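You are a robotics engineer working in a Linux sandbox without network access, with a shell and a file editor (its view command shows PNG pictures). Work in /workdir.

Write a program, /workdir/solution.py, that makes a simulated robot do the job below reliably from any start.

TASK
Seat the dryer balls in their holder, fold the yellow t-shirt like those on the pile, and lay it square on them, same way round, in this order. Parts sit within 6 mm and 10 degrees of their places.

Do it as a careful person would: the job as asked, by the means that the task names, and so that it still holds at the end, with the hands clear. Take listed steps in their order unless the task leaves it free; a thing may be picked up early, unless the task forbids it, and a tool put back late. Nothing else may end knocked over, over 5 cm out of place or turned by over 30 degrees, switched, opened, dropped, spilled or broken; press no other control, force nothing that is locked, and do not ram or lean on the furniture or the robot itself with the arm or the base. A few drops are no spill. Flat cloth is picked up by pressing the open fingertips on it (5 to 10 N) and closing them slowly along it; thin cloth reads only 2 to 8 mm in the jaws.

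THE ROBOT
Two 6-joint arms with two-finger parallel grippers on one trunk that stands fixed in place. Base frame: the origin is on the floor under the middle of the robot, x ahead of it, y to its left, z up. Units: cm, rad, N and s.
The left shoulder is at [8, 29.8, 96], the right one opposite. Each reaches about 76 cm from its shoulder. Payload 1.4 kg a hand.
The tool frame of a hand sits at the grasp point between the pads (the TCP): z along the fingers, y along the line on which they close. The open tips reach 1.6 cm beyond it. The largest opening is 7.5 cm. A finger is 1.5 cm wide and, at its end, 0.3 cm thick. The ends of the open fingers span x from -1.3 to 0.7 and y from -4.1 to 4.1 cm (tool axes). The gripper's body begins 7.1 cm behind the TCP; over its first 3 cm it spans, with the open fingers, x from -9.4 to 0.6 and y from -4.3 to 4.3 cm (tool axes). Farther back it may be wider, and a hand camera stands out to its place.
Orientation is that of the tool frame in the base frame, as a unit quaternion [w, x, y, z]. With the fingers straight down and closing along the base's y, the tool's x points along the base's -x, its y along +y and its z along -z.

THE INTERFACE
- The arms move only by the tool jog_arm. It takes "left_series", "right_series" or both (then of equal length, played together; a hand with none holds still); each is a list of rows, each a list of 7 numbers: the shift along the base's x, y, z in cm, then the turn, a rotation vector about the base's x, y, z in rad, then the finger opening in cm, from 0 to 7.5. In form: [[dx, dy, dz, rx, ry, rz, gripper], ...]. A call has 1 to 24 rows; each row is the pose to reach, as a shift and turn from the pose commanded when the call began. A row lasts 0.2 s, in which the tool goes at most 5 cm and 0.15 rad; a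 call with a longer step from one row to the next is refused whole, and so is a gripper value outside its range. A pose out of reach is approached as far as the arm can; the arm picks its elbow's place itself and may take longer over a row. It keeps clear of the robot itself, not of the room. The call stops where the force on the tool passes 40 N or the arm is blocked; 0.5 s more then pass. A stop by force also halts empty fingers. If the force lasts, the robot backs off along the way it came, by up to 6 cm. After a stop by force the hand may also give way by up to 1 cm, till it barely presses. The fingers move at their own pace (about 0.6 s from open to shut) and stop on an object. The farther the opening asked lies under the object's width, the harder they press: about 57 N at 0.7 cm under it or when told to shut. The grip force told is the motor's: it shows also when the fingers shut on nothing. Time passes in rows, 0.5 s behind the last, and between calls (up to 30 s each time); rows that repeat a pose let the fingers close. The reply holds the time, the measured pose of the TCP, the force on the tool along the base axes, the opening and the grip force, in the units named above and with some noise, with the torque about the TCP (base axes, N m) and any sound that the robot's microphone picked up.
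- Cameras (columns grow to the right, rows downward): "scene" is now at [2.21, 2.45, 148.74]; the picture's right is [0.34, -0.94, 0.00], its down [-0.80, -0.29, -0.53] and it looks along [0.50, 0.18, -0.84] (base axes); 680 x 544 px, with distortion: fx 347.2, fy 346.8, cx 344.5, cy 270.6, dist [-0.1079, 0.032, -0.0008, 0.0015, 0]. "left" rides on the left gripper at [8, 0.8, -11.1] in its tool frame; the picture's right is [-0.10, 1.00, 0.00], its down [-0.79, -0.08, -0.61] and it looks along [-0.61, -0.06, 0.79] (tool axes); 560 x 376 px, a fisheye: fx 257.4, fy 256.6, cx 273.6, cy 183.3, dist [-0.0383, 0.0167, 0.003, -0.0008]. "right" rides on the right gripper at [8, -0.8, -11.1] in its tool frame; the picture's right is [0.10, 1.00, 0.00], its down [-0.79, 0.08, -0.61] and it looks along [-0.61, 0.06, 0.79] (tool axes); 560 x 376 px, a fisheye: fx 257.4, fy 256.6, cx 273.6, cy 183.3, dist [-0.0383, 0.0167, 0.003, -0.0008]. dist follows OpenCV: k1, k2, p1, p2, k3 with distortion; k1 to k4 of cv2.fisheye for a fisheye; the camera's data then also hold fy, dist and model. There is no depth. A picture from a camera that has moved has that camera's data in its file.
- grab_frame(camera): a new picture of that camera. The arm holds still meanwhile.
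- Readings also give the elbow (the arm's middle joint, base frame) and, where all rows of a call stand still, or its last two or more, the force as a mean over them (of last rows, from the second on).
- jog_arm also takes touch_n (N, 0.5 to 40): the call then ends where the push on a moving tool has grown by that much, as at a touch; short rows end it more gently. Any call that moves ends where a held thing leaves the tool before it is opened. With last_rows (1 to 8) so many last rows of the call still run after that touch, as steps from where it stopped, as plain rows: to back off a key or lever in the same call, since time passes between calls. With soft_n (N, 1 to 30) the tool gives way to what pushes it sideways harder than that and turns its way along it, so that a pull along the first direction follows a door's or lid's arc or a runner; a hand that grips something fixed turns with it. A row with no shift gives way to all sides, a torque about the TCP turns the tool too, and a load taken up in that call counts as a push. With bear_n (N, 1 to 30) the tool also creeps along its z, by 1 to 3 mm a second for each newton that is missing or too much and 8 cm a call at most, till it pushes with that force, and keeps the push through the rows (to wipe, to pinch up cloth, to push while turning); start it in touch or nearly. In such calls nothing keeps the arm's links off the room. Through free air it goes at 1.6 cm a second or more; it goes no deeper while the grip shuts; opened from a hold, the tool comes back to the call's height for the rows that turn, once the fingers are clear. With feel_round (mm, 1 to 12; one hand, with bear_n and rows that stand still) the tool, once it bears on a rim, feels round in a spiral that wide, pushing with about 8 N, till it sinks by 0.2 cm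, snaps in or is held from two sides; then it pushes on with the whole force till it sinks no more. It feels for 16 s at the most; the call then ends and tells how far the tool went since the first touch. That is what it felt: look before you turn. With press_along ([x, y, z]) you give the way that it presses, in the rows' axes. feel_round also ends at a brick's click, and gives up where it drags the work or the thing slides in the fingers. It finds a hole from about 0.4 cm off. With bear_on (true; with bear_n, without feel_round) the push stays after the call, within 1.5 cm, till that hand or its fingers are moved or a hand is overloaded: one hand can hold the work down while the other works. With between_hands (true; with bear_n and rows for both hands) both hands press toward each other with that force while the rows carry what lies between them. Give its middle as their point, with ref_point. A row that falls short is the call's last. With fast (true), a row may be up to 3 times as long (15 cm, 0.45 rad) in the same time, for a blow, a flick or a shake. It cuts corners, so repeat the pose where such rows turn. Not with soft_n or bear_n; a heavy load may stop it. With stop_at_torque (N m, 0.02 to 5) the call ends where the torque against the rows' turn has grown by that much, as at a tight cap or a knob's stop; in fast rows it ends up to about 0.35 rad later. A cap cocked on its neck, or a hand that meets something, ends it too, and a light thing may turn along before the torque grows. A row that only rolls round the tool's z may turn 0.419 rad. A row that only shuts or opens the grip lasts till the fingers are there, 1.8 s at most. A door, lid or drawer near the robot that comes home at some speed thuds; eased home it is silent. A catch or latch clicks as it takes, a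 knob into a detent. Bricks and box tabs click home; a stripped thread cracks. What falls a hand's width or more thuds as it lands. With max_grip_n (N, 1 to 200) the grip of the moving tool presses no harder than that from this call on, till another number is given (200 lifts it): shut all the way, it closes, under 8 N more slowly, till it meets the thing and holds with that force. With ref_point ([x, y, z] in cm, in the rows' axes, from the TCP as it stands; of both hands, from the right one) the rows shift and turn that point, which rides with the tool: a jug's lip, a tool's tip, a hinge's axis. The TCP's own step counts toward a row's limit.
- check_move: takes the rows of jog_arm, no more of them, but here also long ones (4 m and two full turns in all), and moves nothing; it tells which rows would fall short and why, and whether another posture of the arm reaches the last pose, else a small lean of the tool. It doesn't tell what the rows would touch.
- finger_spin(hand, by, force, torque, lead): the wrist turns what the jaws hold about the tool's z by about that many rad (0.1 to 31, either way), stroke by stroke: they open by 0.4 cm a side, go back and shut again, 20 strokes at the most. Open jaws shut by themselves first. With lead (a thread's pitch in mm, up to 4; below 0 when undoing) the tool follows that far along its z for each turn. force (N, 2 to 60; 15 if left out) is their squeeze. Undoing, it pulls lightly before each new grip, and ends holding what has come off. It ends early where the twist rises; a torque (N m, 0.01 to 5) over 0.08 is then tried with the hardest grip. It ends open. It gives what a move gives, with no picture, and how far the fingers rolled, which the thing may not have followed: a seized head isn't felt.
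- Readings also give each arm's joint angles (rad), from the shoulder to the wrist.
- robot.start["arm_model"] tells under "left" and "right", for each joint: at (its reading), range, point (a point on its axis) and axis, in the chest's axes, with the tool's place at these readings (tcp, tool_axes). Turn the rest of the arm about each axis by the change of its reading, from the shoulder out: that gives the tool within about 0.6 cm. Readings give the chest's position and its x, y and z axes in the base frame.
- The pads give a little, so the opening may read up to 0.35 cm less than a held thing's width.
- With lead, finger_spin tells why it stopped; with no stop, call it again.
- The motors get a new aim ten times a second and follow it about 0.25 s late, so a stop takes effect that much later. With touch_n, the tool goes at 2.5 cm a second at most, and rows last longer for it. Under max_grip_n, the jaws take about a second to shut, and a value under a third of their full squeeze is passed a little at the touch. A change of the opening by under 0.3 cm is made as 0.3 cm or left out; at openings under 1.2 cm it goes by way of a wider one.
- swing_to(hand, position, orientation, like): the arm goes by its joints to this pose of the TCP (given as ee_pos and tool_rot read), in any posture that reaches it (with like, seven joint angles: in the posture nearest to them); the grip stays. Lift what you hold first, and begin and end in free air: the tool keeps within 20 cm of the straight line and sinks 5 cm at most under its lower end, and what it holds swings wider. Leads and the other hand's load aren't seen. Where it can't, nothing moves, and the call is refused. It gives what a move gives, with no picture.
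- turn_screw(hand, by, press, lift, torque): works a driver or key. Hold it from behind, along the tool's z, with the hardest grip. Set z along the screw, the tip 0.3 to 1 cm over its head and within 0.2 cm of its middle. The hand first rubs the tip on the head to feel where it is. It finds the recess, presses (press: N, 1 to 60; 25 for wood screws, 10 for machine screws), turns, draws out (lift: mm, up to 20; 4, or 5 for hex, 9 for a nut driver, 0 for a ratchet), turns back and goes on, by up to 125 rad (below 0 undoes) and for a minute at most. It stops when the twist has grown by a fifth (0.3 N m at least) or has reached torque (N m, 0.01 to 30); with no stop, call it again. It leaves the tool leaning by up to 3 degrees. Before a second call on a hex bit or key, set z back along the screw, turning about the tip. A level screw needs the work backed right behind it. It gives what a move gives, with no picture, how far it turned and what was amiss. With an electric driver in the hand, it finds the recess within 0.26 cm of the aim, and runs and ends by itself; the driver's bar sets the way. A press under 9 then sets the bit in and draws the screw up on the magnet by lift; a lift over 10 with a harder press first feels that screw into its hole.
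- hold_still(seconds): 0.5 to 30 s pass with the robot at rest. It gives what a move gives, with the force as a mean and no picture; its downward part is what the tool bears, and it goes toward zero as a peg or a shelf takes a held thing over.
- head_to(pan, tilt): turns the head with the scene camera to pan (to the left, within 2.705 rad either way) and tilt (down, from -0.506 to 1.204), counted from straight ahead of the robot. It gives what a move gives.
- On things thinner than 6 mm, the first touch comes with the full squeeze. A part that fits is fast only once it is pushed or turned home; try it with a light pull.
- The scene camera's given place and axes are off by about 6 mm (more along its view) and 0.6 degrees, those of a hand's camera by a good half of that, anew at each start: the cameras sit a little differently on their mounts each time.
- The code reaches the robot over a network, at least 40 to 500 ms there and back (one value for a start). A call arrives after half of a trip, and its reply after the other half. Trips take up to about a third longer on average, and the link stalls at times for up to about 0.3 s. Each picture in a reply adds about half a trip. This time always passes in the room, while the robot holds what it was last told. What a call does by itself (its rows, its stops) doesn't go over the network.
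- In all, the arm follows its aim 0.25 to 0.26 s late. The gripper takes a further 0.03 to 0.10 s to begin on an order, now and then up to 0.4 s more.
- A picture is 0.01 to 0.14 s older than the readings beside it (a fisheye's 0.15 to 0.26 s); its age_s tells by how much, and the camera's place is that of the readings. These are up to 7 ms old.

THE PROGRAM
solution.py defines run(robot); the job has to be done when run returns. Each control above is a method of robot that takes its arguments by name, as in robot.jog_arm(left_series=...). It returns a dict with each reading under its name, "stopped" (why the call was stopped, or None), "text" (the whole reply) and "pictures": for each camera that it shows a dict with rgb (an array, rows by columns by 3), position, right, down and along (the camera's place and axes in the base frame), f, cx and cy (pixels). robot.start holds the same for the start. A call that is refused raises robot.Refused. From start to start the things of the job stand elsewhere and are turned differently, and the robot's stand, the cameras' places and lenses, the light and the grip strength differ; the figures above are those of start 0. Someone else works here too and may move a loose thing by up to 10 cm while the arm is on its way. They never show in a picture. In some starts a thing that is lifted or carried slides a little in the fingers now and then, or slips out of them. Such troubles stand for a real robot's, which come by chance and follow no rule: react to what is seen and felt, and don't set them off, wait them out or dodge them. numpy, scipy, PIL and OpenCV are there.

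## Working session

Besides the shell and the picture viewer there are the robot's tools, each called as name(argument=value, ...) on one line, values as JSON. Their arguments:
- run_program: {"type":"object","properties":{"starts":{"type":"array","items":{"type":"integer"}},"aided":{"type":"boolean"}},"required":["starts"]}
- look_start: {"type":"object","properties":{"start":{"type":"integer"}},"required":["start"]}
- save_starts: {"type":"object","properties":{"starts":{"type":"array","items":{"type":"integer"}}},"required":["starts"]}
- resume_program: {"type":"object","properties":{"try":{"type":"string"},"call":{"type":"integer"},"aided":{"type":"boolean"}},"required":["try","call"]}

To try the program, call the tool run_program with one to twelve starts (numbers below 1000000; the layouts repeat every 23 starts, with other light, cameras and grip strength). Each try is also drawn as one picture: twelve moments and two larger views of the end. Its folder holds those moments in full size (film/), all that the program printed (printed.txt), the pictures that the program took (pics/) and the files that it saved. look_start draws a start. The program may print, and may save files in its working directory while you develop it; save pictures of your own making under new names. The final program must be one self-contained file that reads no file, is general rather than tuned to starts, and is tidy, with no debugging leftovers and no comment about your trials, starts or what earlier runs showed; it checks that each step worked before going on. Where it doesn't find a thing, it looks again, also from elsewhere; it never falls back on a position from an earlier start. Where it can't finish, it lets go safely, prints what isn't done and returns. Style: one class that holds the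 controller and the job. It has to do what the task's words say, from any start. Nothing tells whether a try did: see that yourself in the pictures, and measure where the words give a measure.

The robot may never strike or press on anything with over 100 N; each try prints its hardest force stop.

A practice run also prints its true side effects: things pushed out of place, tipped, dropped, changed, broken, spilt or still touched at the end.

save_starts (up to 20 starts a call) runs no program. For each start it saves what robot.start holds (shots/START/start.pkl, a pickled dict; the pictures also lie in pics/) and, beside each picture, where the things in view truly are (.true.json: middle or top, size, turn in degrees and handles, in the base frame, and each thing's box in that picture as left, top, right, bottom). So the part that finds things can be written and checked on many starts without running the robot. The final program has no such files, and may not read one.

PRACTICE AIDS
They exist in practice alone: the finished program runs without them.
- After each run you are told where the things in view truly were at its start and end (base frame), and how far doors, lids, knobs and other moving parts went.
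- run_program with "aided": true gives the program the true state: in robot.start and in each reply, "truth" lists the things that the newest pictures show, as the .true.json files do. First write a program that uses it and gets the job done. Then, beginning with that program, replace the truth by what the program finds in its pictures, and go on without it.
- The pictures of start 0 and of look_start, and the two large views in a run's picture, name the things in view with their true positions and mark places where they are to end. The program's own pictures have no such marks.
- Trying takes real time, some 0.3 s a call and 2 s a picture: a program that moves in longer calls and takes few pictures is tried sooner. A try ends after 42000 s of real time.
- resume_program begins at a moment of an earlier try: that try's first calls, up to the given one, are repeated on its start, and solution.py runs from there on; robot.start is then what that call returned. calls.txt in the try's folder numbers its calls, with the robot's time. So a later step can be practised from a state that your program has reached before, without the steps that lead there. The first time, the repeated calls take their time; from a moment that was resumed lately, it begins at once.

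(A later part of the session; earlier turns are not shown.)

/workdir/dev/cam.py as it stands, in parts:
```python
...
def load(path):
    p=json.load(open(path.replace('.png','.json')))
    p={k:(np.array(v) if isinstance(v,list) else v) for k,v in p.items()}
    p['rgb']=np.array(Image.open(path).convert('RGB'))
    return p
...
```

View /tmp/a.png

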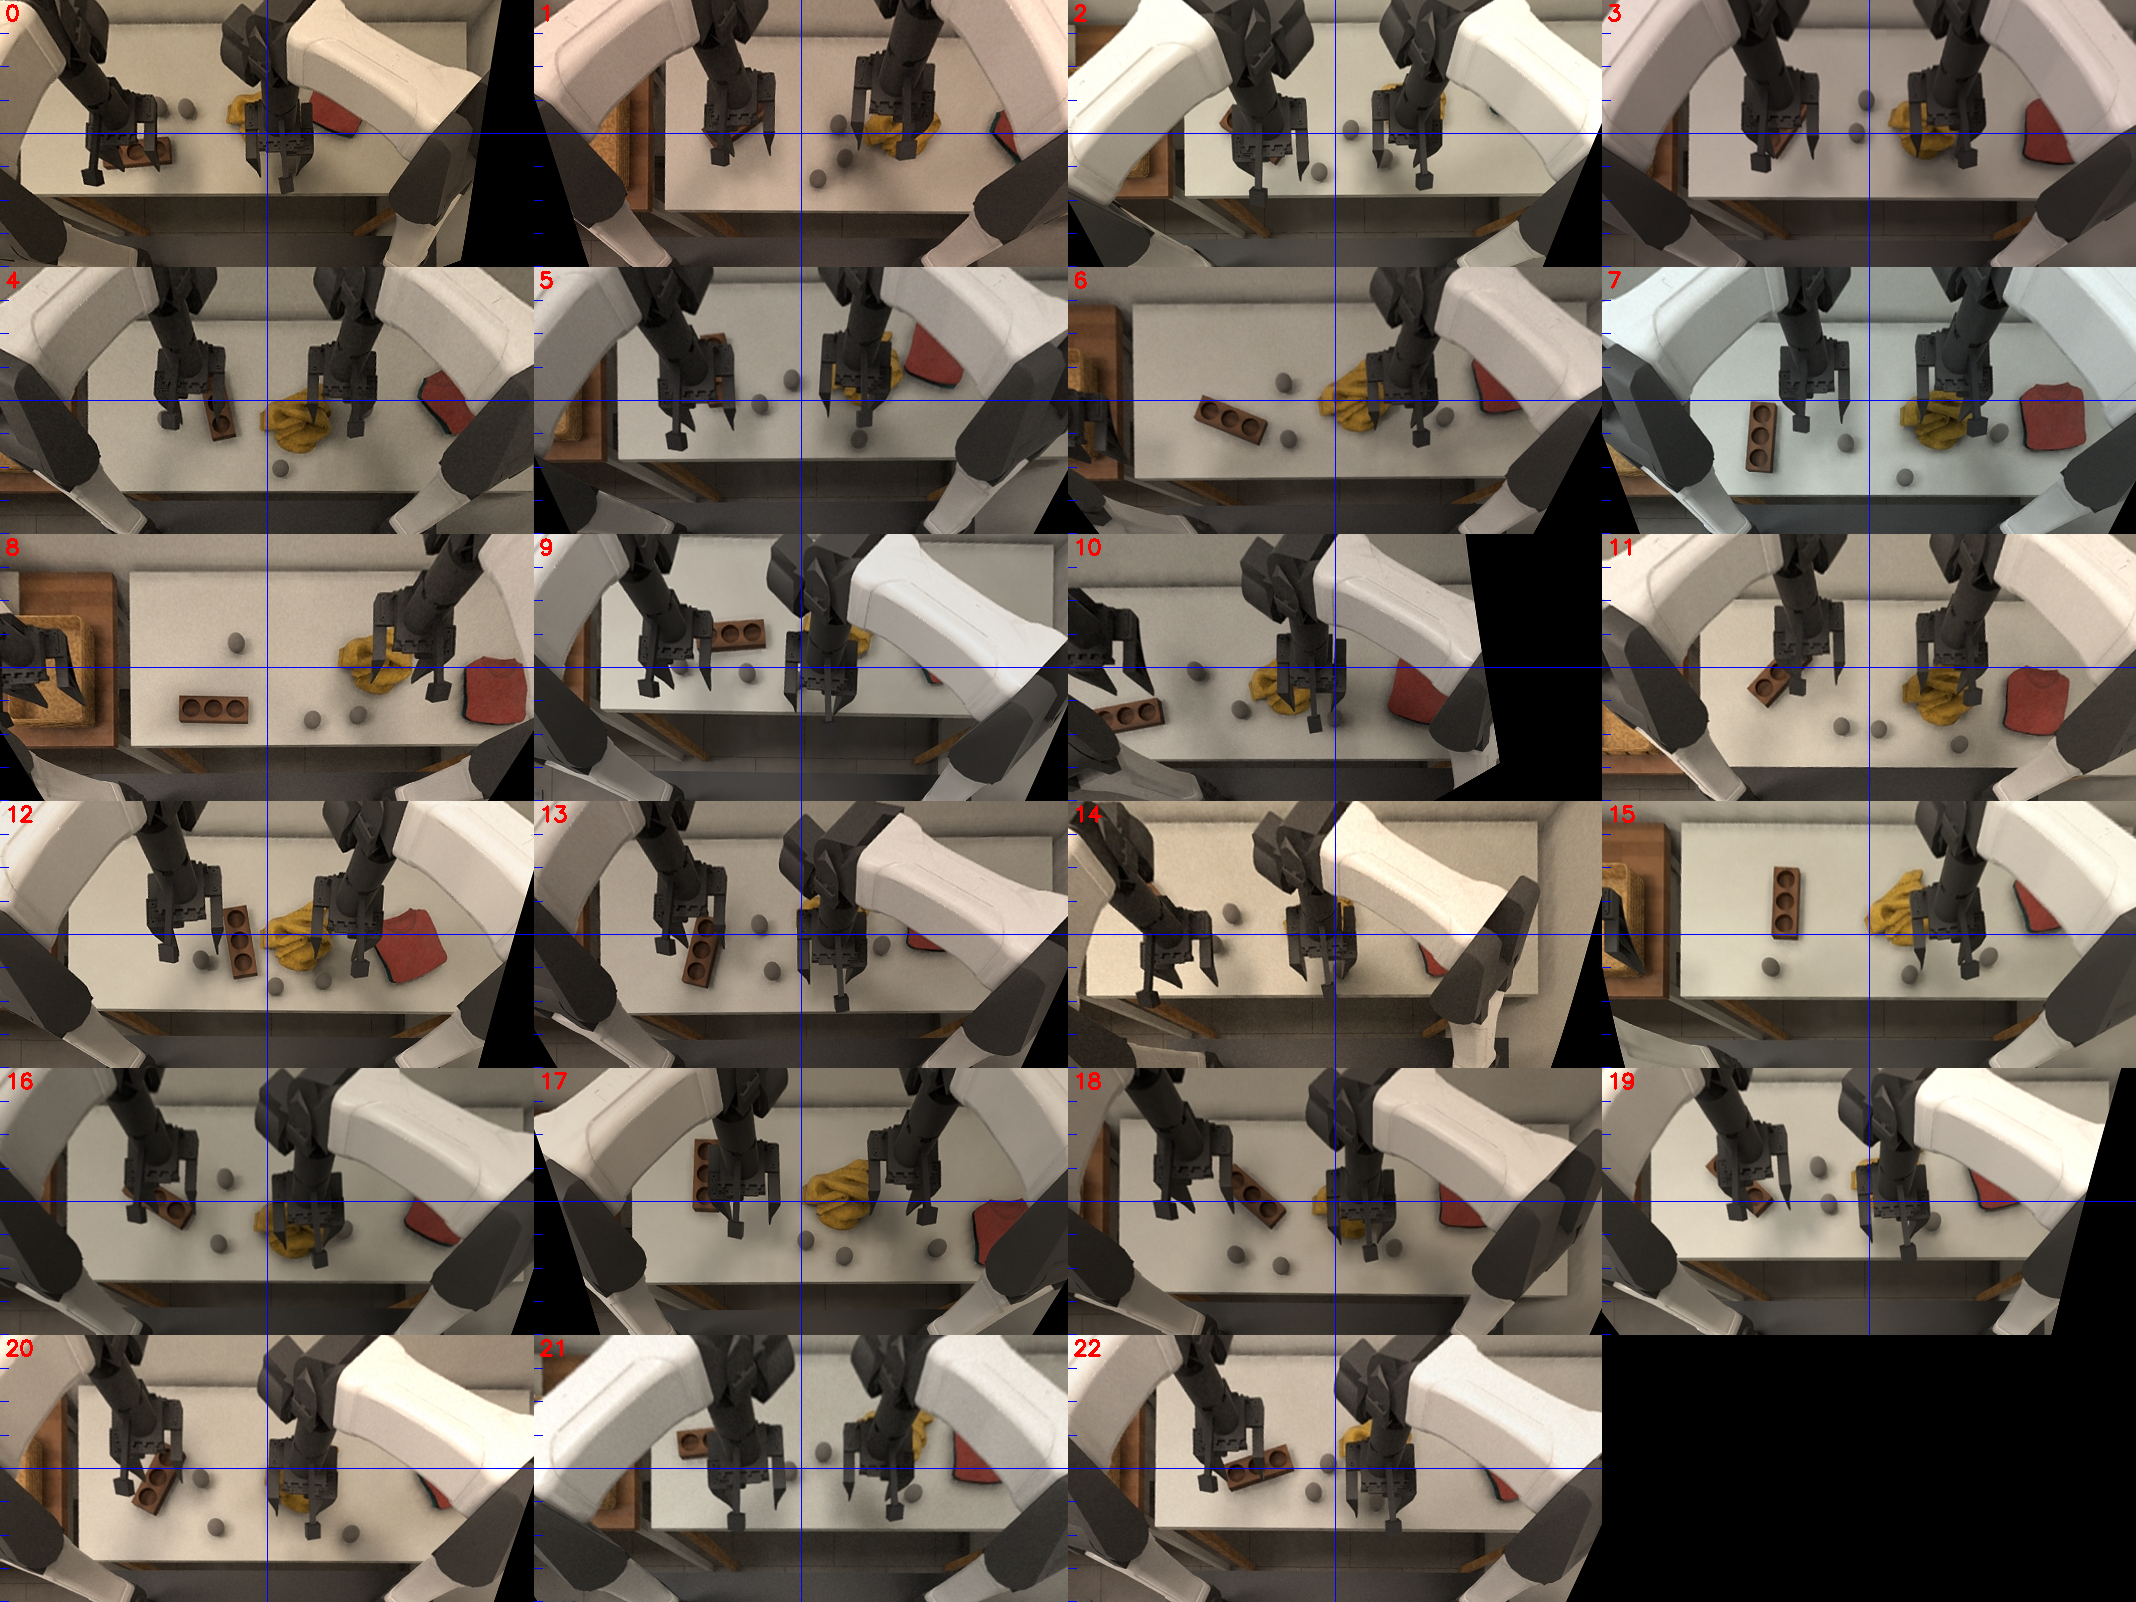

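```bash
cd /workdir; cat > /tmp/k.py <<'EOF'
import pickle,numpy as np
from scipy.spatial.transform import Rotation as Rot
np.set_printoptions(precision=3,suppress=True)
for st in (0,1,5):
  s=pickle.load(open(f'shots/{st}/start.pkl','rb'))
  for h in ('left','right'):
    m=s['arm_model'][h]
    P=np.array(m['point']);A=np.array(m['axis']);tcp=np.array(m['tcp']);T=np.array(m['tool_axes'])
    # move to canonical q=[0,0,0,pi/2,pi/2,pi/2,0]
    q=np.array([0,0,0,np.pi/2,np.pi/2,np.pi/2,0])-np.array(m['at'])
    for i in range(7):
        if i==2: continue
        R=Rot.from_rotvec(A[i]/np.linalg.norm(A[i])*q[i]); c=P[i].copy()
        P[i:]=R.apply(P[i:]-c)+c; A[i:]=R.apply(A[i:]); tcp=R.apply(tcp-c)+c; T=R.apply(T)
    print(st,h);print(np.c_[P,A]);print(tcp,T.ravel())
EOF
python3 /tmp/k.py | head -40
```

```text
0 left
[[ 6.    30.    -4.09   0.     0.    -1.   ]
 [ 8.    29.997  0.     0.     1.    -0.   ]
 [ 8.    29.997  0.     0.     0.     0.   ]
 [ 7.995 30.    26.401  0.     1.     0.   ]
 [32.494 29.997 32.403  0.     1.    -0.   ]
 [36.449 29.996 25.001  1.    -0.     0.   ]
 [32.497 29.995 21.473 -0.     0.     1.   ]]
[28.096 29.994  8.367] [-1. -0. -0. -0.  1. -0.  0. -0. -1.]
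0 right
[[  6.    -30.     -4.09    0.      0.      1.   ]
 [  7.997 -30.001   0.     -0.      1.     -0.   ]
 [  7.997 -30.001   0.      0.      0.      0.   ]
 [  8.001 -29.999  26.399  -0.      1.     -0.   ]
 [ 32.499 -29.999  32.398  -0.      1.     -0.   ]
 [ 36.453 -29.993  24.997  -1.     -0.      0.   ]
 [ 32.5   -29.996  21.468  -0.     -0.     -1.   ]]
[ 28.101 -29.999   8.364] [-1. -0.  0.  0.  1. -0. -0. -0. -1.]
1 left
[[ 6.    30.    -4.09   0.     0.    -1.   ]
 [ 8.002 29.996  0.     0.     1.    -0.   ]
 [ 8.002 29.996  0.     0.     0.     0.   ]
 [ 8.002 29.996 26.396  0.     1.    -0.   ]
 [32.5   29.999 32.396  0.     1.    -0.   ]
 [36.448 29.994 25.001  1.    -0.     0.   ]
 [32.501 29.995 21.466 -0.    -0.     1.   ]]
[28.105 29.993  8.371] [-1. -0. -0. -0.  1.  0.  0.  0. -1.]
1 right
[[  6.    -30.     -4.09    0.      0.      1.   ]
 [  7.995 -29.998  -0.     -0.      1.     -0.   ]
 [  7.995 -29.998  -0.      0.      0.      0.   ]
 [  8.003 -29.995  26.398  -0.      1.     -0.   ]
 [ 32.497 -29.994  32.399  -0.      1.     -0.   ]
 [ 36.45  -29.999  25.001  -1.     -0.     -0.   ]
 [ 32.503 -29.994  21.478   0.      0.     -1.   ]]
[ 28.102 -29.998   8.375] [-1.  0. -0.  0.  1.  0.  0.  0. -1.]
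5 left
[[ 6.    30.    -4.09   0.     0.    -1.   ]
 [ 8.    29.993  0.    -0.     1.     0.   ]
 [ 8.    29.993  0.     0.     0.     0.   ]
```

```bash
cd /workdir; cat > dev/base.py <<'EOF'
import time, pickle
import numpy as np, cv2
from scipy.spatial.transform import Rotation as Rot
np.set_printoptions(precision=2,suppress=True,linewidth=160)
DOWN=Rot.from_matrix(np.diag([-1.,1,-1]))
HANDS=('left','right')
SIDE={'left':1,'right':-1}
def V(*a): return np.array(a,float)
def unit(a): a=np.asarray(a,float); return a/max(np.linalg.norm(a),1e-9)
LIM=np.array([[-2.58,3.01],[-1.53,2.05],[0.035,3.05],[-1.535,1.535],[0.035,3.10],[-2.059,2.059]])
def ik(h,p,R):
    """joint angles, and margin to the limits (negative: out of reach)"""
    M=R.as_matrix(); s=SIDE[h]
    w=np.asarray(p,float)-M@V(4.4,0,16.63)-V(6,30*s,96)
    a=np.arctan2(w[1],w[0]); rad=V(np.cos(a),np.sin(a),0); n=V(-np.sin(a),np.cos(a),0)
    z=M[:,2]; phi=np.arctan2(-z[2],z@rad)
    if phi<-2.0: phi+=2*np.pi
    r=w@rad-2-7.4*np.cos(phi); hh=w[2]+7.4*np.sin(phi)
    d=np.hypot(r,hh); A,B=26.4,25.224
    if d>A+B-0.05: return None,-(d-(A+B-0.05))/20-0.01
    el=np.arccos(np.clip((d*d-A*A-B*B)/(2*A*B),-1,1))
    q2=np.arctan2(r,hh)-np.arctan2(B*np.sin(el),A+B*np.cos(el))
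    q3=el+0.2402
    q4=phi-(q2+q3-np.pi/2)
    l=rad*np.cos(phi)-V(0,0,1)*np.sin(phi); ax=np.cross(n,-l)
    q5=np.pi/2+s*np.arcsin(np.clip(z@n,-1,1))
    x=-M[:,0]; q6=np.arctan2(np.cross(ax,x)@z,ax@x)*-s
    q=V(-s*a,q2,q3,q4,q5,q6)
    m=min(np.min(q-LIM[:,0]),np.min(LIM[:,1]-q),(A+B-d)/10)
    return q,m
def orient(yaw=0.,tilt=0.,az=None):
    """yaw of the hand about the vertical, then fingers leaning by tilt toward azimuth az (deg)"""
    az=np.radians(yaw if az is None else az)
    return Rot.from_rotvec(V(np.sin(az),-np.cos(az),0)*np.radians(tilt))*Rot.from_euler('z',yaw,degrees=True)*DOWN
def azimuth(h,p): return np.degrees(np.arctan2(p[1]-30*SIDE[h],p[0]-6))
def reach(h,p,yaw=None,tilt=0,margin=0.07):
    az=azimuth(h,p)
    if yaw is None: yaw=az
    for t in np.arange(tilt,120,2.):
        R=orient(yaw,t,az)
        if ik(h,p,R)[1]>margin: return R
    return None
class Base:
    def __init__(s,robot):
        s.r=robot; s.now=robot.start; s.grip={h:(7.5 if robot.start[h+'_opening']>6.5 else 0.) for h in HANDS}
    def pos(s,h): return np.array(s.now[h+'_ee_pos'])
    def rot(s,h): q=s.now[h+'_tool_rot']; return Rot.from_quat([q[1],q[2],q[3],q[0]])
    def call(s,name,**kw):
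        r=getattr(s.r,name)(**kw)
        if 'left_ee_pos' in r: s.now=r
        for k in r:
            if 'reach' in k: print('!!',k,r[k])
        if r.get('stopped'): print('stopped:',r['stopped'])
        return r
    def move(s,speed=4.5,turn=0.13,hold=0,**kw):
        """left=/right= lists of (p,R,g) way points (None: unchanged)"""
        paths={h:kw.pop(h) for h in HANDS if h in kw}
        paths={h:([w] if isinstance(w,tuple) else w) for h,w in paths.items()}
        cur={h:(s.pos(h),s.rot(h),s.grip[h]) for h in paths}; org=dict(cur)
        rows={h:[] for h in paths}
        for k in range(max(len(w) for w in paths.values())):
            nxt={}
            for h,w in paths.items():
                p,R,g=w[min(k,len(w)-1)]
                nxt[h]=(cur[h][0] if p is None else np.asarray(p,float),cur[h][1] if R is None else R,cur[h][2] if g is None else g)
            n=int(np.ceil(max(max(np.linalg.norm(nxt[h][0]-cur[h][0])/speed,(nxt[h][1]*cur[h][1].inv()).magnitude()/turn,1e-3) for h in paths)))
            for h in paths:
                w=(nxt[h][1]*cur[h][1].inv()).as_rotvec()
                for i in range(1,n+1):
                    rows[h].append((cur[h][0]+(nxt[h][0]-cur[h][0])*i/n,Rot.from_rotvec(w*i/n)*cur[h][1],nxt[h][2]))
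            cur=nxt
        for h in paths: rows[h]+=rows[h][-1:]*hold
        N=len(next(iter(rows.values())))
        for a in range(0,N,24):
            ser={}
            for h in paths:
                p0,R0,_=org[h] if a==0 else rows[h][a-1]
                ser[h+'_series']=[[*map(float,p-p0),*map(float,(R*R0.inv()).as_rotvec()),float(g)] for p,R,g in rows[h][a:a+24]]
                s.grip[h]=rows[h][a:a+24][-1][2]
            r=s.call('jog_arm',**ser,**kw)
            if r['stopped']: break
        return r
    def show(s,h,tag=''):
        n=s.now; print(f"{tag} t={n['t']} {h} p={s.pos(h)} z={s.rot(h).as_matrix()[:,2]} F={n[h+'_contact_force']} open={n[h+'_opening']} gf={n[h+'_grip_force']}")
    def look(s,cam='scene'):
        r=s.r.grab_frame(camera=cam); s.truth={t['name']:t for t in r.get('truth',[])}
        y=s.truth.get('yellow t-shirt')
        if y: print('  truth',y['own_corners'],'neck',y['neck'],'open',y['lies_open'],'top',y['top_z'],{k:v for k,v in y.items() if k not in('own_corners','neck','lies_open','top_z','name','corners','box')})
        return r['pictures'][cam]
    def park(s,*hands):
        hands=hands or HANDS
        s.move(**{h:(V(20,52*SIDE[h],102),reach(h,V(20,52*SIDE[h],102),tilt=10),None) for h in hands})
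EOF
python3 - <<'EOF'
import sys; sys.path.insert(0,'dev')
from base import *
for st in (0,1,5,6):
  s=pickle.load(open(f'shots/{st}/start.pkl','rb'))
  for h in HANDS:
    q=s[h+'_tool_rot']; print(ik(h,s[h+'_ee_pos'],Rot.from_quat([*q[1:],q[0]])),s[h+'_joint angles'])
q=[0.124, 0.177, 0.976, 0.036]
print(ik('right',[19.66, -10.56, 100.48],Rot.from_quat([*q[1:],q[0]])),[0.915, -0.243, 0.0, 1.925, 1.279, 1.758, 1.257])
for z in (75,85,95,105,115,125,135):
    out=[]
    for r in range(15,80,5):
        R=reach('left',V(6+r,30,z)); out.append('  --' if R is None else '%4d'%round(np.degrees(np.arccos(-R.as_matrix()[2,2]))))
    print(z,''.join(out))
print('  ',''.join('%4d'%r for r in range(15,80,5)))
EOF
```

```text
(array([ 0.1 , -0.01,  1.86,  1.29,  1.57,  0.1 ]), np.float64(0.24765912354989306)) [0.098, -0.007, 0.0, 1.859, 1.288, 1.574, 0.099]
(array([0.84, 0.45, 1.31, 1.39, 1.56, 0.84]), np.float64(0.14879523843156384)) [0.843, 0.445, 0.0, 1.309, 1.386, 1.564, 0.84]
(array([0.59, 0.37, 1.41, 1.36, 1.57, 0.59]), np.float64(0.17284645631321394)) [0.592, 0.368, 0.0, 1.415, 1.361, 1.574, 0.593]
(array([0.48, 0.18, 1.45, 1.51, 1.56, 0.48]), np.float64(0.026056688091500302)) [0.478, 0.18, 0.0, 1.447, 1.51, 1.566, 0.478]
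(array([0.44, 0.09, 1.65, 1.41, 1.57, 0.43]), np.float64(0.12956144595377306)) [0.435, 0.089, 0.0, 1.649, 1.405, 1.574, 0.433]
(array([0.6 , 0.37, 1.41, 1.36, 1.57, 0.6 ]), np.float64(0.17600716974242592)) [0.599, 0.374, 0.0, 1.407, 1.36, 1.573, 0.597]
(array([-0.69,  0.07,  1.79,  1.28,  1.58, -0.68]), np.float64(0.25451653960152076)) [-0.684, 0.066, 0.0, 1.789, 1.281, 1.581, -0.682]
(array([0.54, 0.27, 1.54, 1.33, 1.57, 0.54]), np.float64(0.2081065283609549)) [0.541, 0.274, 0.0, 1.543, 1.326, 1.569, 0.541]
(array([ 0.92, -0.24,  1.93,  1.28,  1.76,  1.26]), np.float64(0.2567517567866415)) [0.915, -0.243, 0.0, 1.925, 1.279, 1.758, 1.257]
75    0   0   0   0   0   0   0   4  16  28  42  56  --
85    0   0   0   0   0   0   0   8  20  32  44  56  76
95    0   0   0   0   0   0   8  18  28  40  50  62  80
105   16  12  10  10  12  16  22  32  40  50  60  72  90
115   42  36  32  32  32  34  40  48  56  64  74  88  --
125   60  56  52  52  52  56  62  68  74  82  92 108  --
135   --  74  72  74  76  78  82  88  94 104 118  --  --
     15  20  25  30  35  40  45  50  55  60  65  70  75
```

```bash
cd /workdir; cat > dev/e1.py <<'EOF'
class E(Base):
    def pinch(s,h,xy,yaw=None,w=4.0,force=7,z0=79):
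        p=V(xy[0],xy[1],z0); R=reach(h,V(xy[0],xy[1],75),yaw)
        s.move(**{h:[(p+V(0,0,8),R,w),(p,R,w)]}); s.show(h,'above')
        s.look(h)
        s.move(**{h:(V(xy[0],xy[1],74),R,w)},speed=0.5,touch_n=4); s.show(h,'touch')
        rows=[[0,0,0,0,0,0,w]]*3+[[0,0,0,0,0,0,float(g)] for g in np.linspace(w,0,8)]+[[0,0,0,0,0,0,0]]*3
        r=s.call('jog_arm',**{h+'_series':rows},bear_n=force); s.grip[h]=0; s.show(h,'closed'); print(r['text'])
        s.look(h)
def run(robot):
    b=E(robot)
    b.park(); robot.head_to(pan=0.0,tilt=0.95); b.look()
    n=V(*b.truth['yellow t-shirt']['neck'])
    b.pinch('right',n+V(0,-1.5,0),yaw=60)
    h='right'
    b.move(right=(n+V(0,0,10),None,None),speed=2); b.show(h); b.look()
    p=V(45,-5,105); b.move(right=(p,reach(h,p,60),None),speed=3); b.show(h); b.look()
    p=V(45,-5,122); b.move(right=(p,reach(h,p),None),speed=3); b.show(h); b.look(); b.look('right')
    b.call('hold_still',seconds=2); b.look()
    p=V(45,20,80); b.move(right=(p,reach(h,p),None),speed=3); b.show(h); b.look()
    b.move(right=(None,None,5),hold=3); b.move(right=(p+V(-10,-10,20),reach(h,p+V(-10,-10,20)),None)); b.park(); b.look()
EOF
cat dev/base.py dev/e1.py > solution.py
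```

```text
(no output)
```

run_program(starts=[7], aided=true)

```text
start 7: the program ran to its end; ended at 36 s after 23 calls; force stops 0; side effects: none; picture: runs/005_start7/film.png
truly, at the start (base frame, cm): ball holder middle [38.6, 32.9, 75.0], turned -94.0 degrees; dryer ball middle [36.4, 8.0, 76.3], turned 66.0 degrees; dryer ball middle [26.4, -9.2, 76.3], turned 34.0 degrees; dryer ball middle [39.4, -36.5, 76.3], turned 66.0 degrees; yellow t-shirt middle [44.9, -20.0, 76.4], its own corners (two of the hem, then the upper outer ends) [[43.3, -17.8, 74.2], [39.2, -13.1, 74.3], [41.4, -12.4, 74.4], [50.3, -24.8, 74.1]], the middle of its top edge [46.1, -8.1, 74.2], 27% lying open
truly, at the end (base frame, cm): ball holder middle [38.6, 32.9, 75.0], turned -94.0 degrees; dryer ball middle [36.4, 8.0, 76.3], turned 66.0 degrees; dryer ball middle [26.4, -9.2, 76.3], turned 34.0 degrees; dryer ball middle [39.4, -36.5, 76.3], turned 66.0 degrees; yellow t-shirt middle [44.5, 10.4, 76.7], its own corners (two of the hem, then the upper outer ends) [[43.0, 2.0, 74.2], [39.2, -2.7, 74.5], [38.9, 12.7, 74.1], [49.1, 12.9, 74.1]], the middle of its top edge [46.1, 21.7, 74.7], 27% lying open; folded red t-shirt middle [44.1, -52.0, 77.0], turned -86.0 degrees; folded teal t-shirt middle [44.8, -52.6, 75.0], turned -89.0 degrees
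force: [0.1, 0.6, 0.3]
left_mean force: [0.02, -0.06, 0.1]
left_wrist_torque: [-0.01, 0.01, 0.0]
left_opening: 7.5
left_grip_force: 0.0
left_joint angles: [-1.007, -0.033, 0.0, 1.682, 1.314, 1.573, -0.003]
left_elbow: [6.58, 31.0, 122.39]
right_ee_pos: [46.61, -9.8, 75.98]
right_tool_rot: [0.004, -0.499, 0.866, -0.005]
right_contact_force: [-1.2, -0.7, 7.2]
right_mean force: [-1.13, -0.61, 4.22]
right_wrist_torque: [0.0, -0.01, 0.0]
right_opening: 0.27
right_grip_force: 50.7
right_joint angles: [0.513, 1.072, 0.0, 1.087, 0.974, 1.58, -0.532]
right_elbow: [27.9, -17.6, 108.61]
right joints allow a turn about the tool's z of: [2.618, -1.396]
chest position: [-0.01, 0.01, 96.01]
chest axes: [[1.0, 0.0, 0.0001], [0.0, 1.0, 0.0], [-0.0001, 0.0, 1.0]]
head pan, tilt: [0.0, 0.948]
  truth [[43.3, -17.8, 74.1], [39.2, -13.1, 74.3], [41.2, -12.2, 74.3], [50.2, -24.8, 74.1]] neck [46.5, -7.8, 74.3] open 0.26 top 80.9 {'centre': [45.0, -19.8, 76.2]}
 t=16.6 right p=[45.68 -8.51 81.78] z=[-0.01 -0.01 -1.  ] F=[1.6, 0.8, -0.5] open=0.27 gf=50.1
  truth [[42.9, -17.5, 74.1], [37.8, -13.2, 74.3], [39.5, -11.9, 74.5], [50.1, -23.5, 74.1]] neck [45.1, -7.7, 78.1] open 0.25 top 83.0 {'centre': [44.6, -18.9, 76.9]}
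 t=19.0 right p=[ 44.96  -4.52 105.03] z=[ 0.33  0.23 -0.91] F=[1.5, 0.7, 0.9] open=0.27 gf=50.0
  truth [[41.2, -7.7, 74.2], [36.9, -12.2, 74.4], [38.7, -0.6, 85.3], [49.4, -2.2, 83.8]] neck [45.6, -2.8, 102.1] open 0.15 top 105.4 {'centre': [43.6, -6.3, 88.7]}
 t=21.0 right p=[ 44.77  -5.07 121.56] z=[ 0.69  0.44 -0.57] F=[-2.4, -1.4, -2.7] open=0.26 gf=49.7
  truth [[44.0, -3.9, 87.3], [38.3, -6.1, 87.2], [41.6, 2.2, 101.6], [50.5, -4.7, 100.8]] neck [46.2, -2.3, 120.2] open 0.12 top 122.3 {'centre': [43.9, -4.6, 104.8]}
  truth [[43.8, -4.7, 87.2], [38.9, -8.0, 87.1], [41.4, 1.8, 101.4], [50.5, -4.2, 100.8]] neck [46.2, -2.3, 120.2] open 0.12 top 122.3 {'centre': [44.0, -4.8, 104.8]}
  truth [[43.4, -4.7, 87.2], [38.8, -8.4, 87.2], [41.2, 1.5, 101.3], [50.5, -4.0, 100.8]] neck [46.2, -2.3, 120.2] open 0.12 top 122.3 {'centre': [44.0, -4.8, 104.8]}
 t=28.2 right p=[45.48 20.09 81.03] z=[ 0.4   0.49 -0.78] F=[-1.8, -3.0, 0.0] open=0.26 gf=49.7
  truth [[43.0, 2.0, 74.2], [39.2, -2.7, 74.5], [38.9, 12.7, 74.1], [49.1, 12.9, 74.1]] neck [46.3, 22.1, 77.9] open 0.26 top 83.6 {'centre': [44.6, 10.4, 76.9]}
  truth [[43.0, 2.0, 74.2], [39.2, -2.7, 74.5], [38.9, 12.7, 74.1], [49.1, 12.9, 74.1]] neck [46.1, 21.7, 74.7] open 0.27 top 83.1 {'centre': [44.5, 10.4, 76.7]}
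```

```bash
cd /workdir; d=$(ls -d runs/*/ | tail -1); cat $d/printed.txt; ls $d/pics/*.png
```

```text
  truth [[43.3, -17.8, 74.2], [39.2, -13.1, 74.3], [41.4, -12.4, 74.4], [50.3, -24.8, 74.1]] neck [46.1, -8.1, 74.2] open 0.27 top 81.0 {'centre': [44.9, -20.0, 76.4]}
above t=8.2 right p=[46.36 -9.92 79.3 ] z=[-0.  0. -1.] F=[0.0, 0.7, 1.6] open=4.0 gf=0.1
  truth [[43.3, -17.8, 74.2], [39.2, -13.1, 74.3], [41.4, -12.3, 74.4], [50.3, -24.8, 74.1]] neck [46.1, -8.1, 74.2] open 0.27 top 81.0 {'centre': [44.9, -20.0, 76.4]}
stopped: stopped in row 5 (right hand): the force on the tool changed by as much as was asked; the commanded pose now lies on the row's line, as far along as the tool got
touch t=9.9 right p=[46.18 -9.81 77.78] z=[-0.01  0.   -1.  ] F=[-0.5, -0.2, -1.0] open=4.0 gf=0.1
closed t=14.8 right p=[46.61 -9.8  75.98] z=[ 0.01 -0.   -1.  ] F=[-1.2, -0.7, 7.2] open=0.27 gf=50.7
t: 14.8
left_ee_pos: [19.83, 51.98, 102.01]
left_tool_rot: [0.078, -0.479, 0.873, 0.043]
left_contact_force: [0.1, 0.6, 0.3]
left_mean force: [0.02, -0.06, 0.1]
left_wrist_torque: [-0.01, 0.01, 0.0]
left_opening: 7.5
left_grip_force: 0.0
left_joint angles: [-1.007, -0.033, 0.0, 1.682, 1.314, 1.573, -0.003]
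left_elbow: [6.58, 31.0, 122.39]
right_ee_pos: [46.61, -9.8, 75.98]
right_tool_rot: [0.004, -0.499, 0.866, -0.005]
right_contact_force: [-1.2, -0.7, 7.2]
right_mean force: [-1.13, -0.61, 4.22]
right_wrist_torque: [0.0, -0.01, 0.0]
right_opening: 0.27
right_grip_force: 50.7
right_joint angles: [0.513, 1.072, 0.0, 1.087, 0.974, 1.58, -0.532]
right_elbow: [27.9, -17.6, 108.61]
right joints allow a turn about the tool's z of: [2.618, -1.396]
chest position: [-0.01, 0.01, 96.01]
chest axes: [[1.0, 0.0, 0.0001], [0.0, 1.0, 0.0], [-0.0001, 0.0, 1.0]]
head pan, tilt: [0.0, 0.948]
  truth [[43.3, -17.8, 74.1], [39.2, -13.1, 74.3], [41.2, -12.2, 74.3], [50.2, -24.8, 74.1]] neck [46.5, -7.8, 74.3] open 0.26 top 80.9 {'centre': [45.0, -19.8, 76.2]}
 t=16.6 right p=[45.68 -8.51 81.78] z=[-0.01 -0.01 -1.  ] F=[1.6, 0.8, -0.5] open=0.27 gf=50.1
  truth [[42.9, -17.5, 74.1], [37.8, -13.2, 74.3], [39.5, -11.9, 74.5], [50.1, -23.5, 74.1]] neck [45.1, -7.7, 78.1] open 0.25 top 83.0 {'centre': [44.6, -18.9, 76.9]}
 t=19.0 right p=[ 44.96  -4.52 105.03] z=[ 0.33  0.23 -0.91] F=[1.5, 0.7, 0.9] open=0.27 gf=50.0
  truth [[41.2, -7.7, 74.2], [36.9, -12.2, 74.4], [38.7, -0.6, 85.3], [49.4, -2.2, 83.8]] neck [45.6, -2.8, 102.1] open 0.15 top 105.4 {'centre': [43.6, -6.3, 88.7]}
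 t=21.0 right p=[ 44.77  -5.07 121.56] z=[ 0.69  0.44 -0.57] F=[-2.4, -1.4, -2.7] open=0.26 gf=49.7
  truth [[44.0, -3.9, 87.3], [38.3, -6.1, 87.2], [41.6, 2.2, 101.6], [50.5, -4.7, 100.8]] neck [46.2, -2.3, 120.2] open 0.12 top 122.3 {'centre': [43.9, -4.6, 104.8]}
  truth [[43.8, -4.7, 87.2], [38.9, -8.0, 87.1], [41.4, 1.8, 101.4], [50.5, -4.2, 100.8]] neck [46.2, -2.3, 120.2] open 0.12 top 122.3 {'centre': [44.0, -4.8, 104.8]}
  truth [[43.4, -4.7, 87.2], [38.8, -8.4, 87.2], [41.2, 1.5, 101.3], [50.5, -4.0, 100.8]] neck [46.2, -2.3, 120.2] open 0.12 top 122.3 {'centre': [44.0, -4.8, 104.8]}
 t=28.2 right p=[45.48 20.09 81.03] z=[ 0.4   0.49 -0.78] F=[-1.8, -3.0, 0.0] open=0.26 gf=49.7
  truth [[43.0, 2.0, 74.2], [39.2, -2.7, 74.5], [38.9, 12.7, 74.1], [49.1, 12.9, 74.1]] neck [46.3, 22.1, 77.9] open 0.26 top 83.6 {'centre': [44.6, 10.4, 76.9]}
  truth [[43.0, 2.0, 74.2], [39.2, -2.7, 74.5], [38.9, 12.7, 74.1], [49.1, 12.9, 74.1]] neck [46.1, 21.7, 74.7] open 0.27 top 83.1 {'centre': [44.5, 10.4, 76.7]}
runs/005_start7//pics/000_left.png
runs/005_start7//pics/000_right.png
runs/005_start7//pics/000_scene.png
runs/005_start7//pics/003_scene.png
runs/005_start7//pics/005_right.png
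runs/005_start7//pics/009_right.png
runs/005_start7//pics/012_scene.png
runs/005_start7//pics/014_scene.png
runs/005_start7//pics/016_scene.png
runs/005_start7//pics/017_right.png
runs/005_start7//pics/019_scene.png
runs/005_start7//pics/021_scene.png
runs/005_start7//pics/026_scene.png
```

```bash
cd /workdir; ls runs; ls -l --time-style=full-iso runs/005_start7 runs/005_start7/pics | head -50; cat runs/005_start7/calls.txt; python3 -c "
from PIL import Image
d='runs/005_start7/pics/'
W=Image.new('RGB',(1800,1400))
for i,n in enumerate(['012','014','016','019','021','026']):
    W.paste(Image.open(d+n+'_scene.png').crop((200,60,520,400)).resize((450,478),Image.BICUBIC),((i%4)*450,(i//4)*478))
for i,n in enumerate(['005','009','017']):
    W.paste(Image.open(d+n+'_right.png'),(i*560,980))
W.save('/tmp/a.png')"
```

```text
002_start1
004_start7
005_start7
runs/005_start7:
total 928
-rw-r--r-- 1 agent agent    432 1970-01-01 00:00:00.000000000 +0000 calls.txt
drwxr-xr-x 2 agent agent   4096 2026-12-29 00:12:27.527540859 +0000 film
-rw-r--r-- 1 agent agent 923389 1970-01-01 00:00:00.000000000 +0000 film.png
drwxr-xr-x 2 agent agent   4096 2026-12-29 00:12:10.657279470 +0000 pics
-rw-r--r-- 1 agent agent   3400 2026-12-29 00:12:10.671540054 +0000 printed.txt
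-rw-r--r-- 1 agent agent   6023 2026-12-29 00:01:33.980995190 +0000 solution.py

runs/005_start7/pics:
total 5024
-rw-r--r-- 1 agent agent    272 1970-01-01 00:00:00.000000000 +0000 000_left.json
-rw-r--r-- 1 agent agent 229070 1970-01-01 00:00:00.000000000 +0000 000_left.png
-rw-r--r-- 1 agent agent    271 1970-01-01 00:00:00.000000000 +0000 000_right.json
-rw-r--r-- 1 agent agent 257883 1970-01-01 00:00:00.000000000 +0000 000_right.png
-rw-r--r-- 1 agent agent    273 1970-01-01 00:00:00.000000000 +0000 000_scene.json
-rw-r--r-- 1 agent agent 485759 1970-01-01 00:00:00.000000000 +0000 000_scene.png
-rw-r--r-- 1 agent agent    267 1970-01-01 00:00:00.000000000 +0000 003_scene.json
-rw-r--r-- 1 agent agent 469135 1970-01-01 00:00:00.000000000 +0000 003_scene.png
-rw-r--r-- 1 agent agent    271 1970-01-01 00:00:00.000000000 +0000 005_right.json
-rw-r--r-- 1 agent agent 247014 1970-01-01 00:00:00.000000000 +0000 005_right.png
-rw-r--r-- 1 agent agent    272 1970-01-01 00:00:00.000000000 +0000 009_right.json
-rw-r--r-- 1 agent agent 245880 1970-01-01 00:00:00.000000000 +0000 009_right.png
-rw-r--r-- 1 agent agent    268 1970-01-01 00:00:00.000000000 +0000 012_scene.json
-rw-r--r-- 1 agent agent 476183 1970-01-01 00:00:00.000000000 +0000 012_scene.png
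-rw-r--r-- 1 agent agent    268 1970-01-01 00:00:00.000000000 +0000 014_scene.json
-rw-r--r-- 1 agent agent 485147 1970-01-01 00:00:00.000000000 +0000 014_scene.png
-rw-r--r-- 1 agent agent    268 1970-01-01 00:00:00.000000000 +0000 016_scene.json
-rw-r--r-- 1 agent agent 485568 1970-01-01 00:00:00.000000000 +0000 016_scene.png
-rw-r--r-- 1 agent agent    274 1970-01-01 00:00:00.000000000 +0000 017_right.json
-rw-r--r-- 1 agent agent 251312 1970-01-01 00:00:00.000000000 +0000 017_right.png
-rw-r--r-- 1 agent agent    268 1970-01-01 00:00:00.000000000 +0000 019_scene.json
-rw-r--r-- 1 agent agent 485507 1970-01-01 00:00:00.000000000 +0000 019_scene.png
-rw-r--r-- 1 agent agent    268 1970-01-01 00:00:00.000000000 +0000 021_scene.json
-rw-r--r-- 1 agent agent 477542 1970-01-01 00:00:00.000000000 +0000 021_scene.png
-rw-r--r-- 1 agent agent    267 1970-01-01 00:00:00.000000000 +0000 026_scene.json
-rw-r--r-- 1 agent agent 468805 1970-01-01 00:00:00.000000000 +0000 026_scene.png
1 2.6 s jog_arm
2 3.8 s head_to
3 3.9 s grab_frame
4 8.2 s jog_arm
5 8.3 s grab_frame
6 9.9 s jog_arm
7 14.8 s jog_arm
8 14.9 s grab_frame
9 16.6 s jog_arm
10 16.7 s grab_frame
11 19.0 s jog_arm
12 19.1 s grab_frame
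13 21.0 s jog_arm
14 21.1 s grab_frame
15 21.3 s grab_frame
16 24.0 s hold_still
17 24.1 s grab_frame
18 28.2 s jog_arm
19 28.4 s grab_frame
20 30.2 s jog_arm
21 32.0 s jog_arm
22 35.9 s jog_arm
23 36.0 s grab_frame
```

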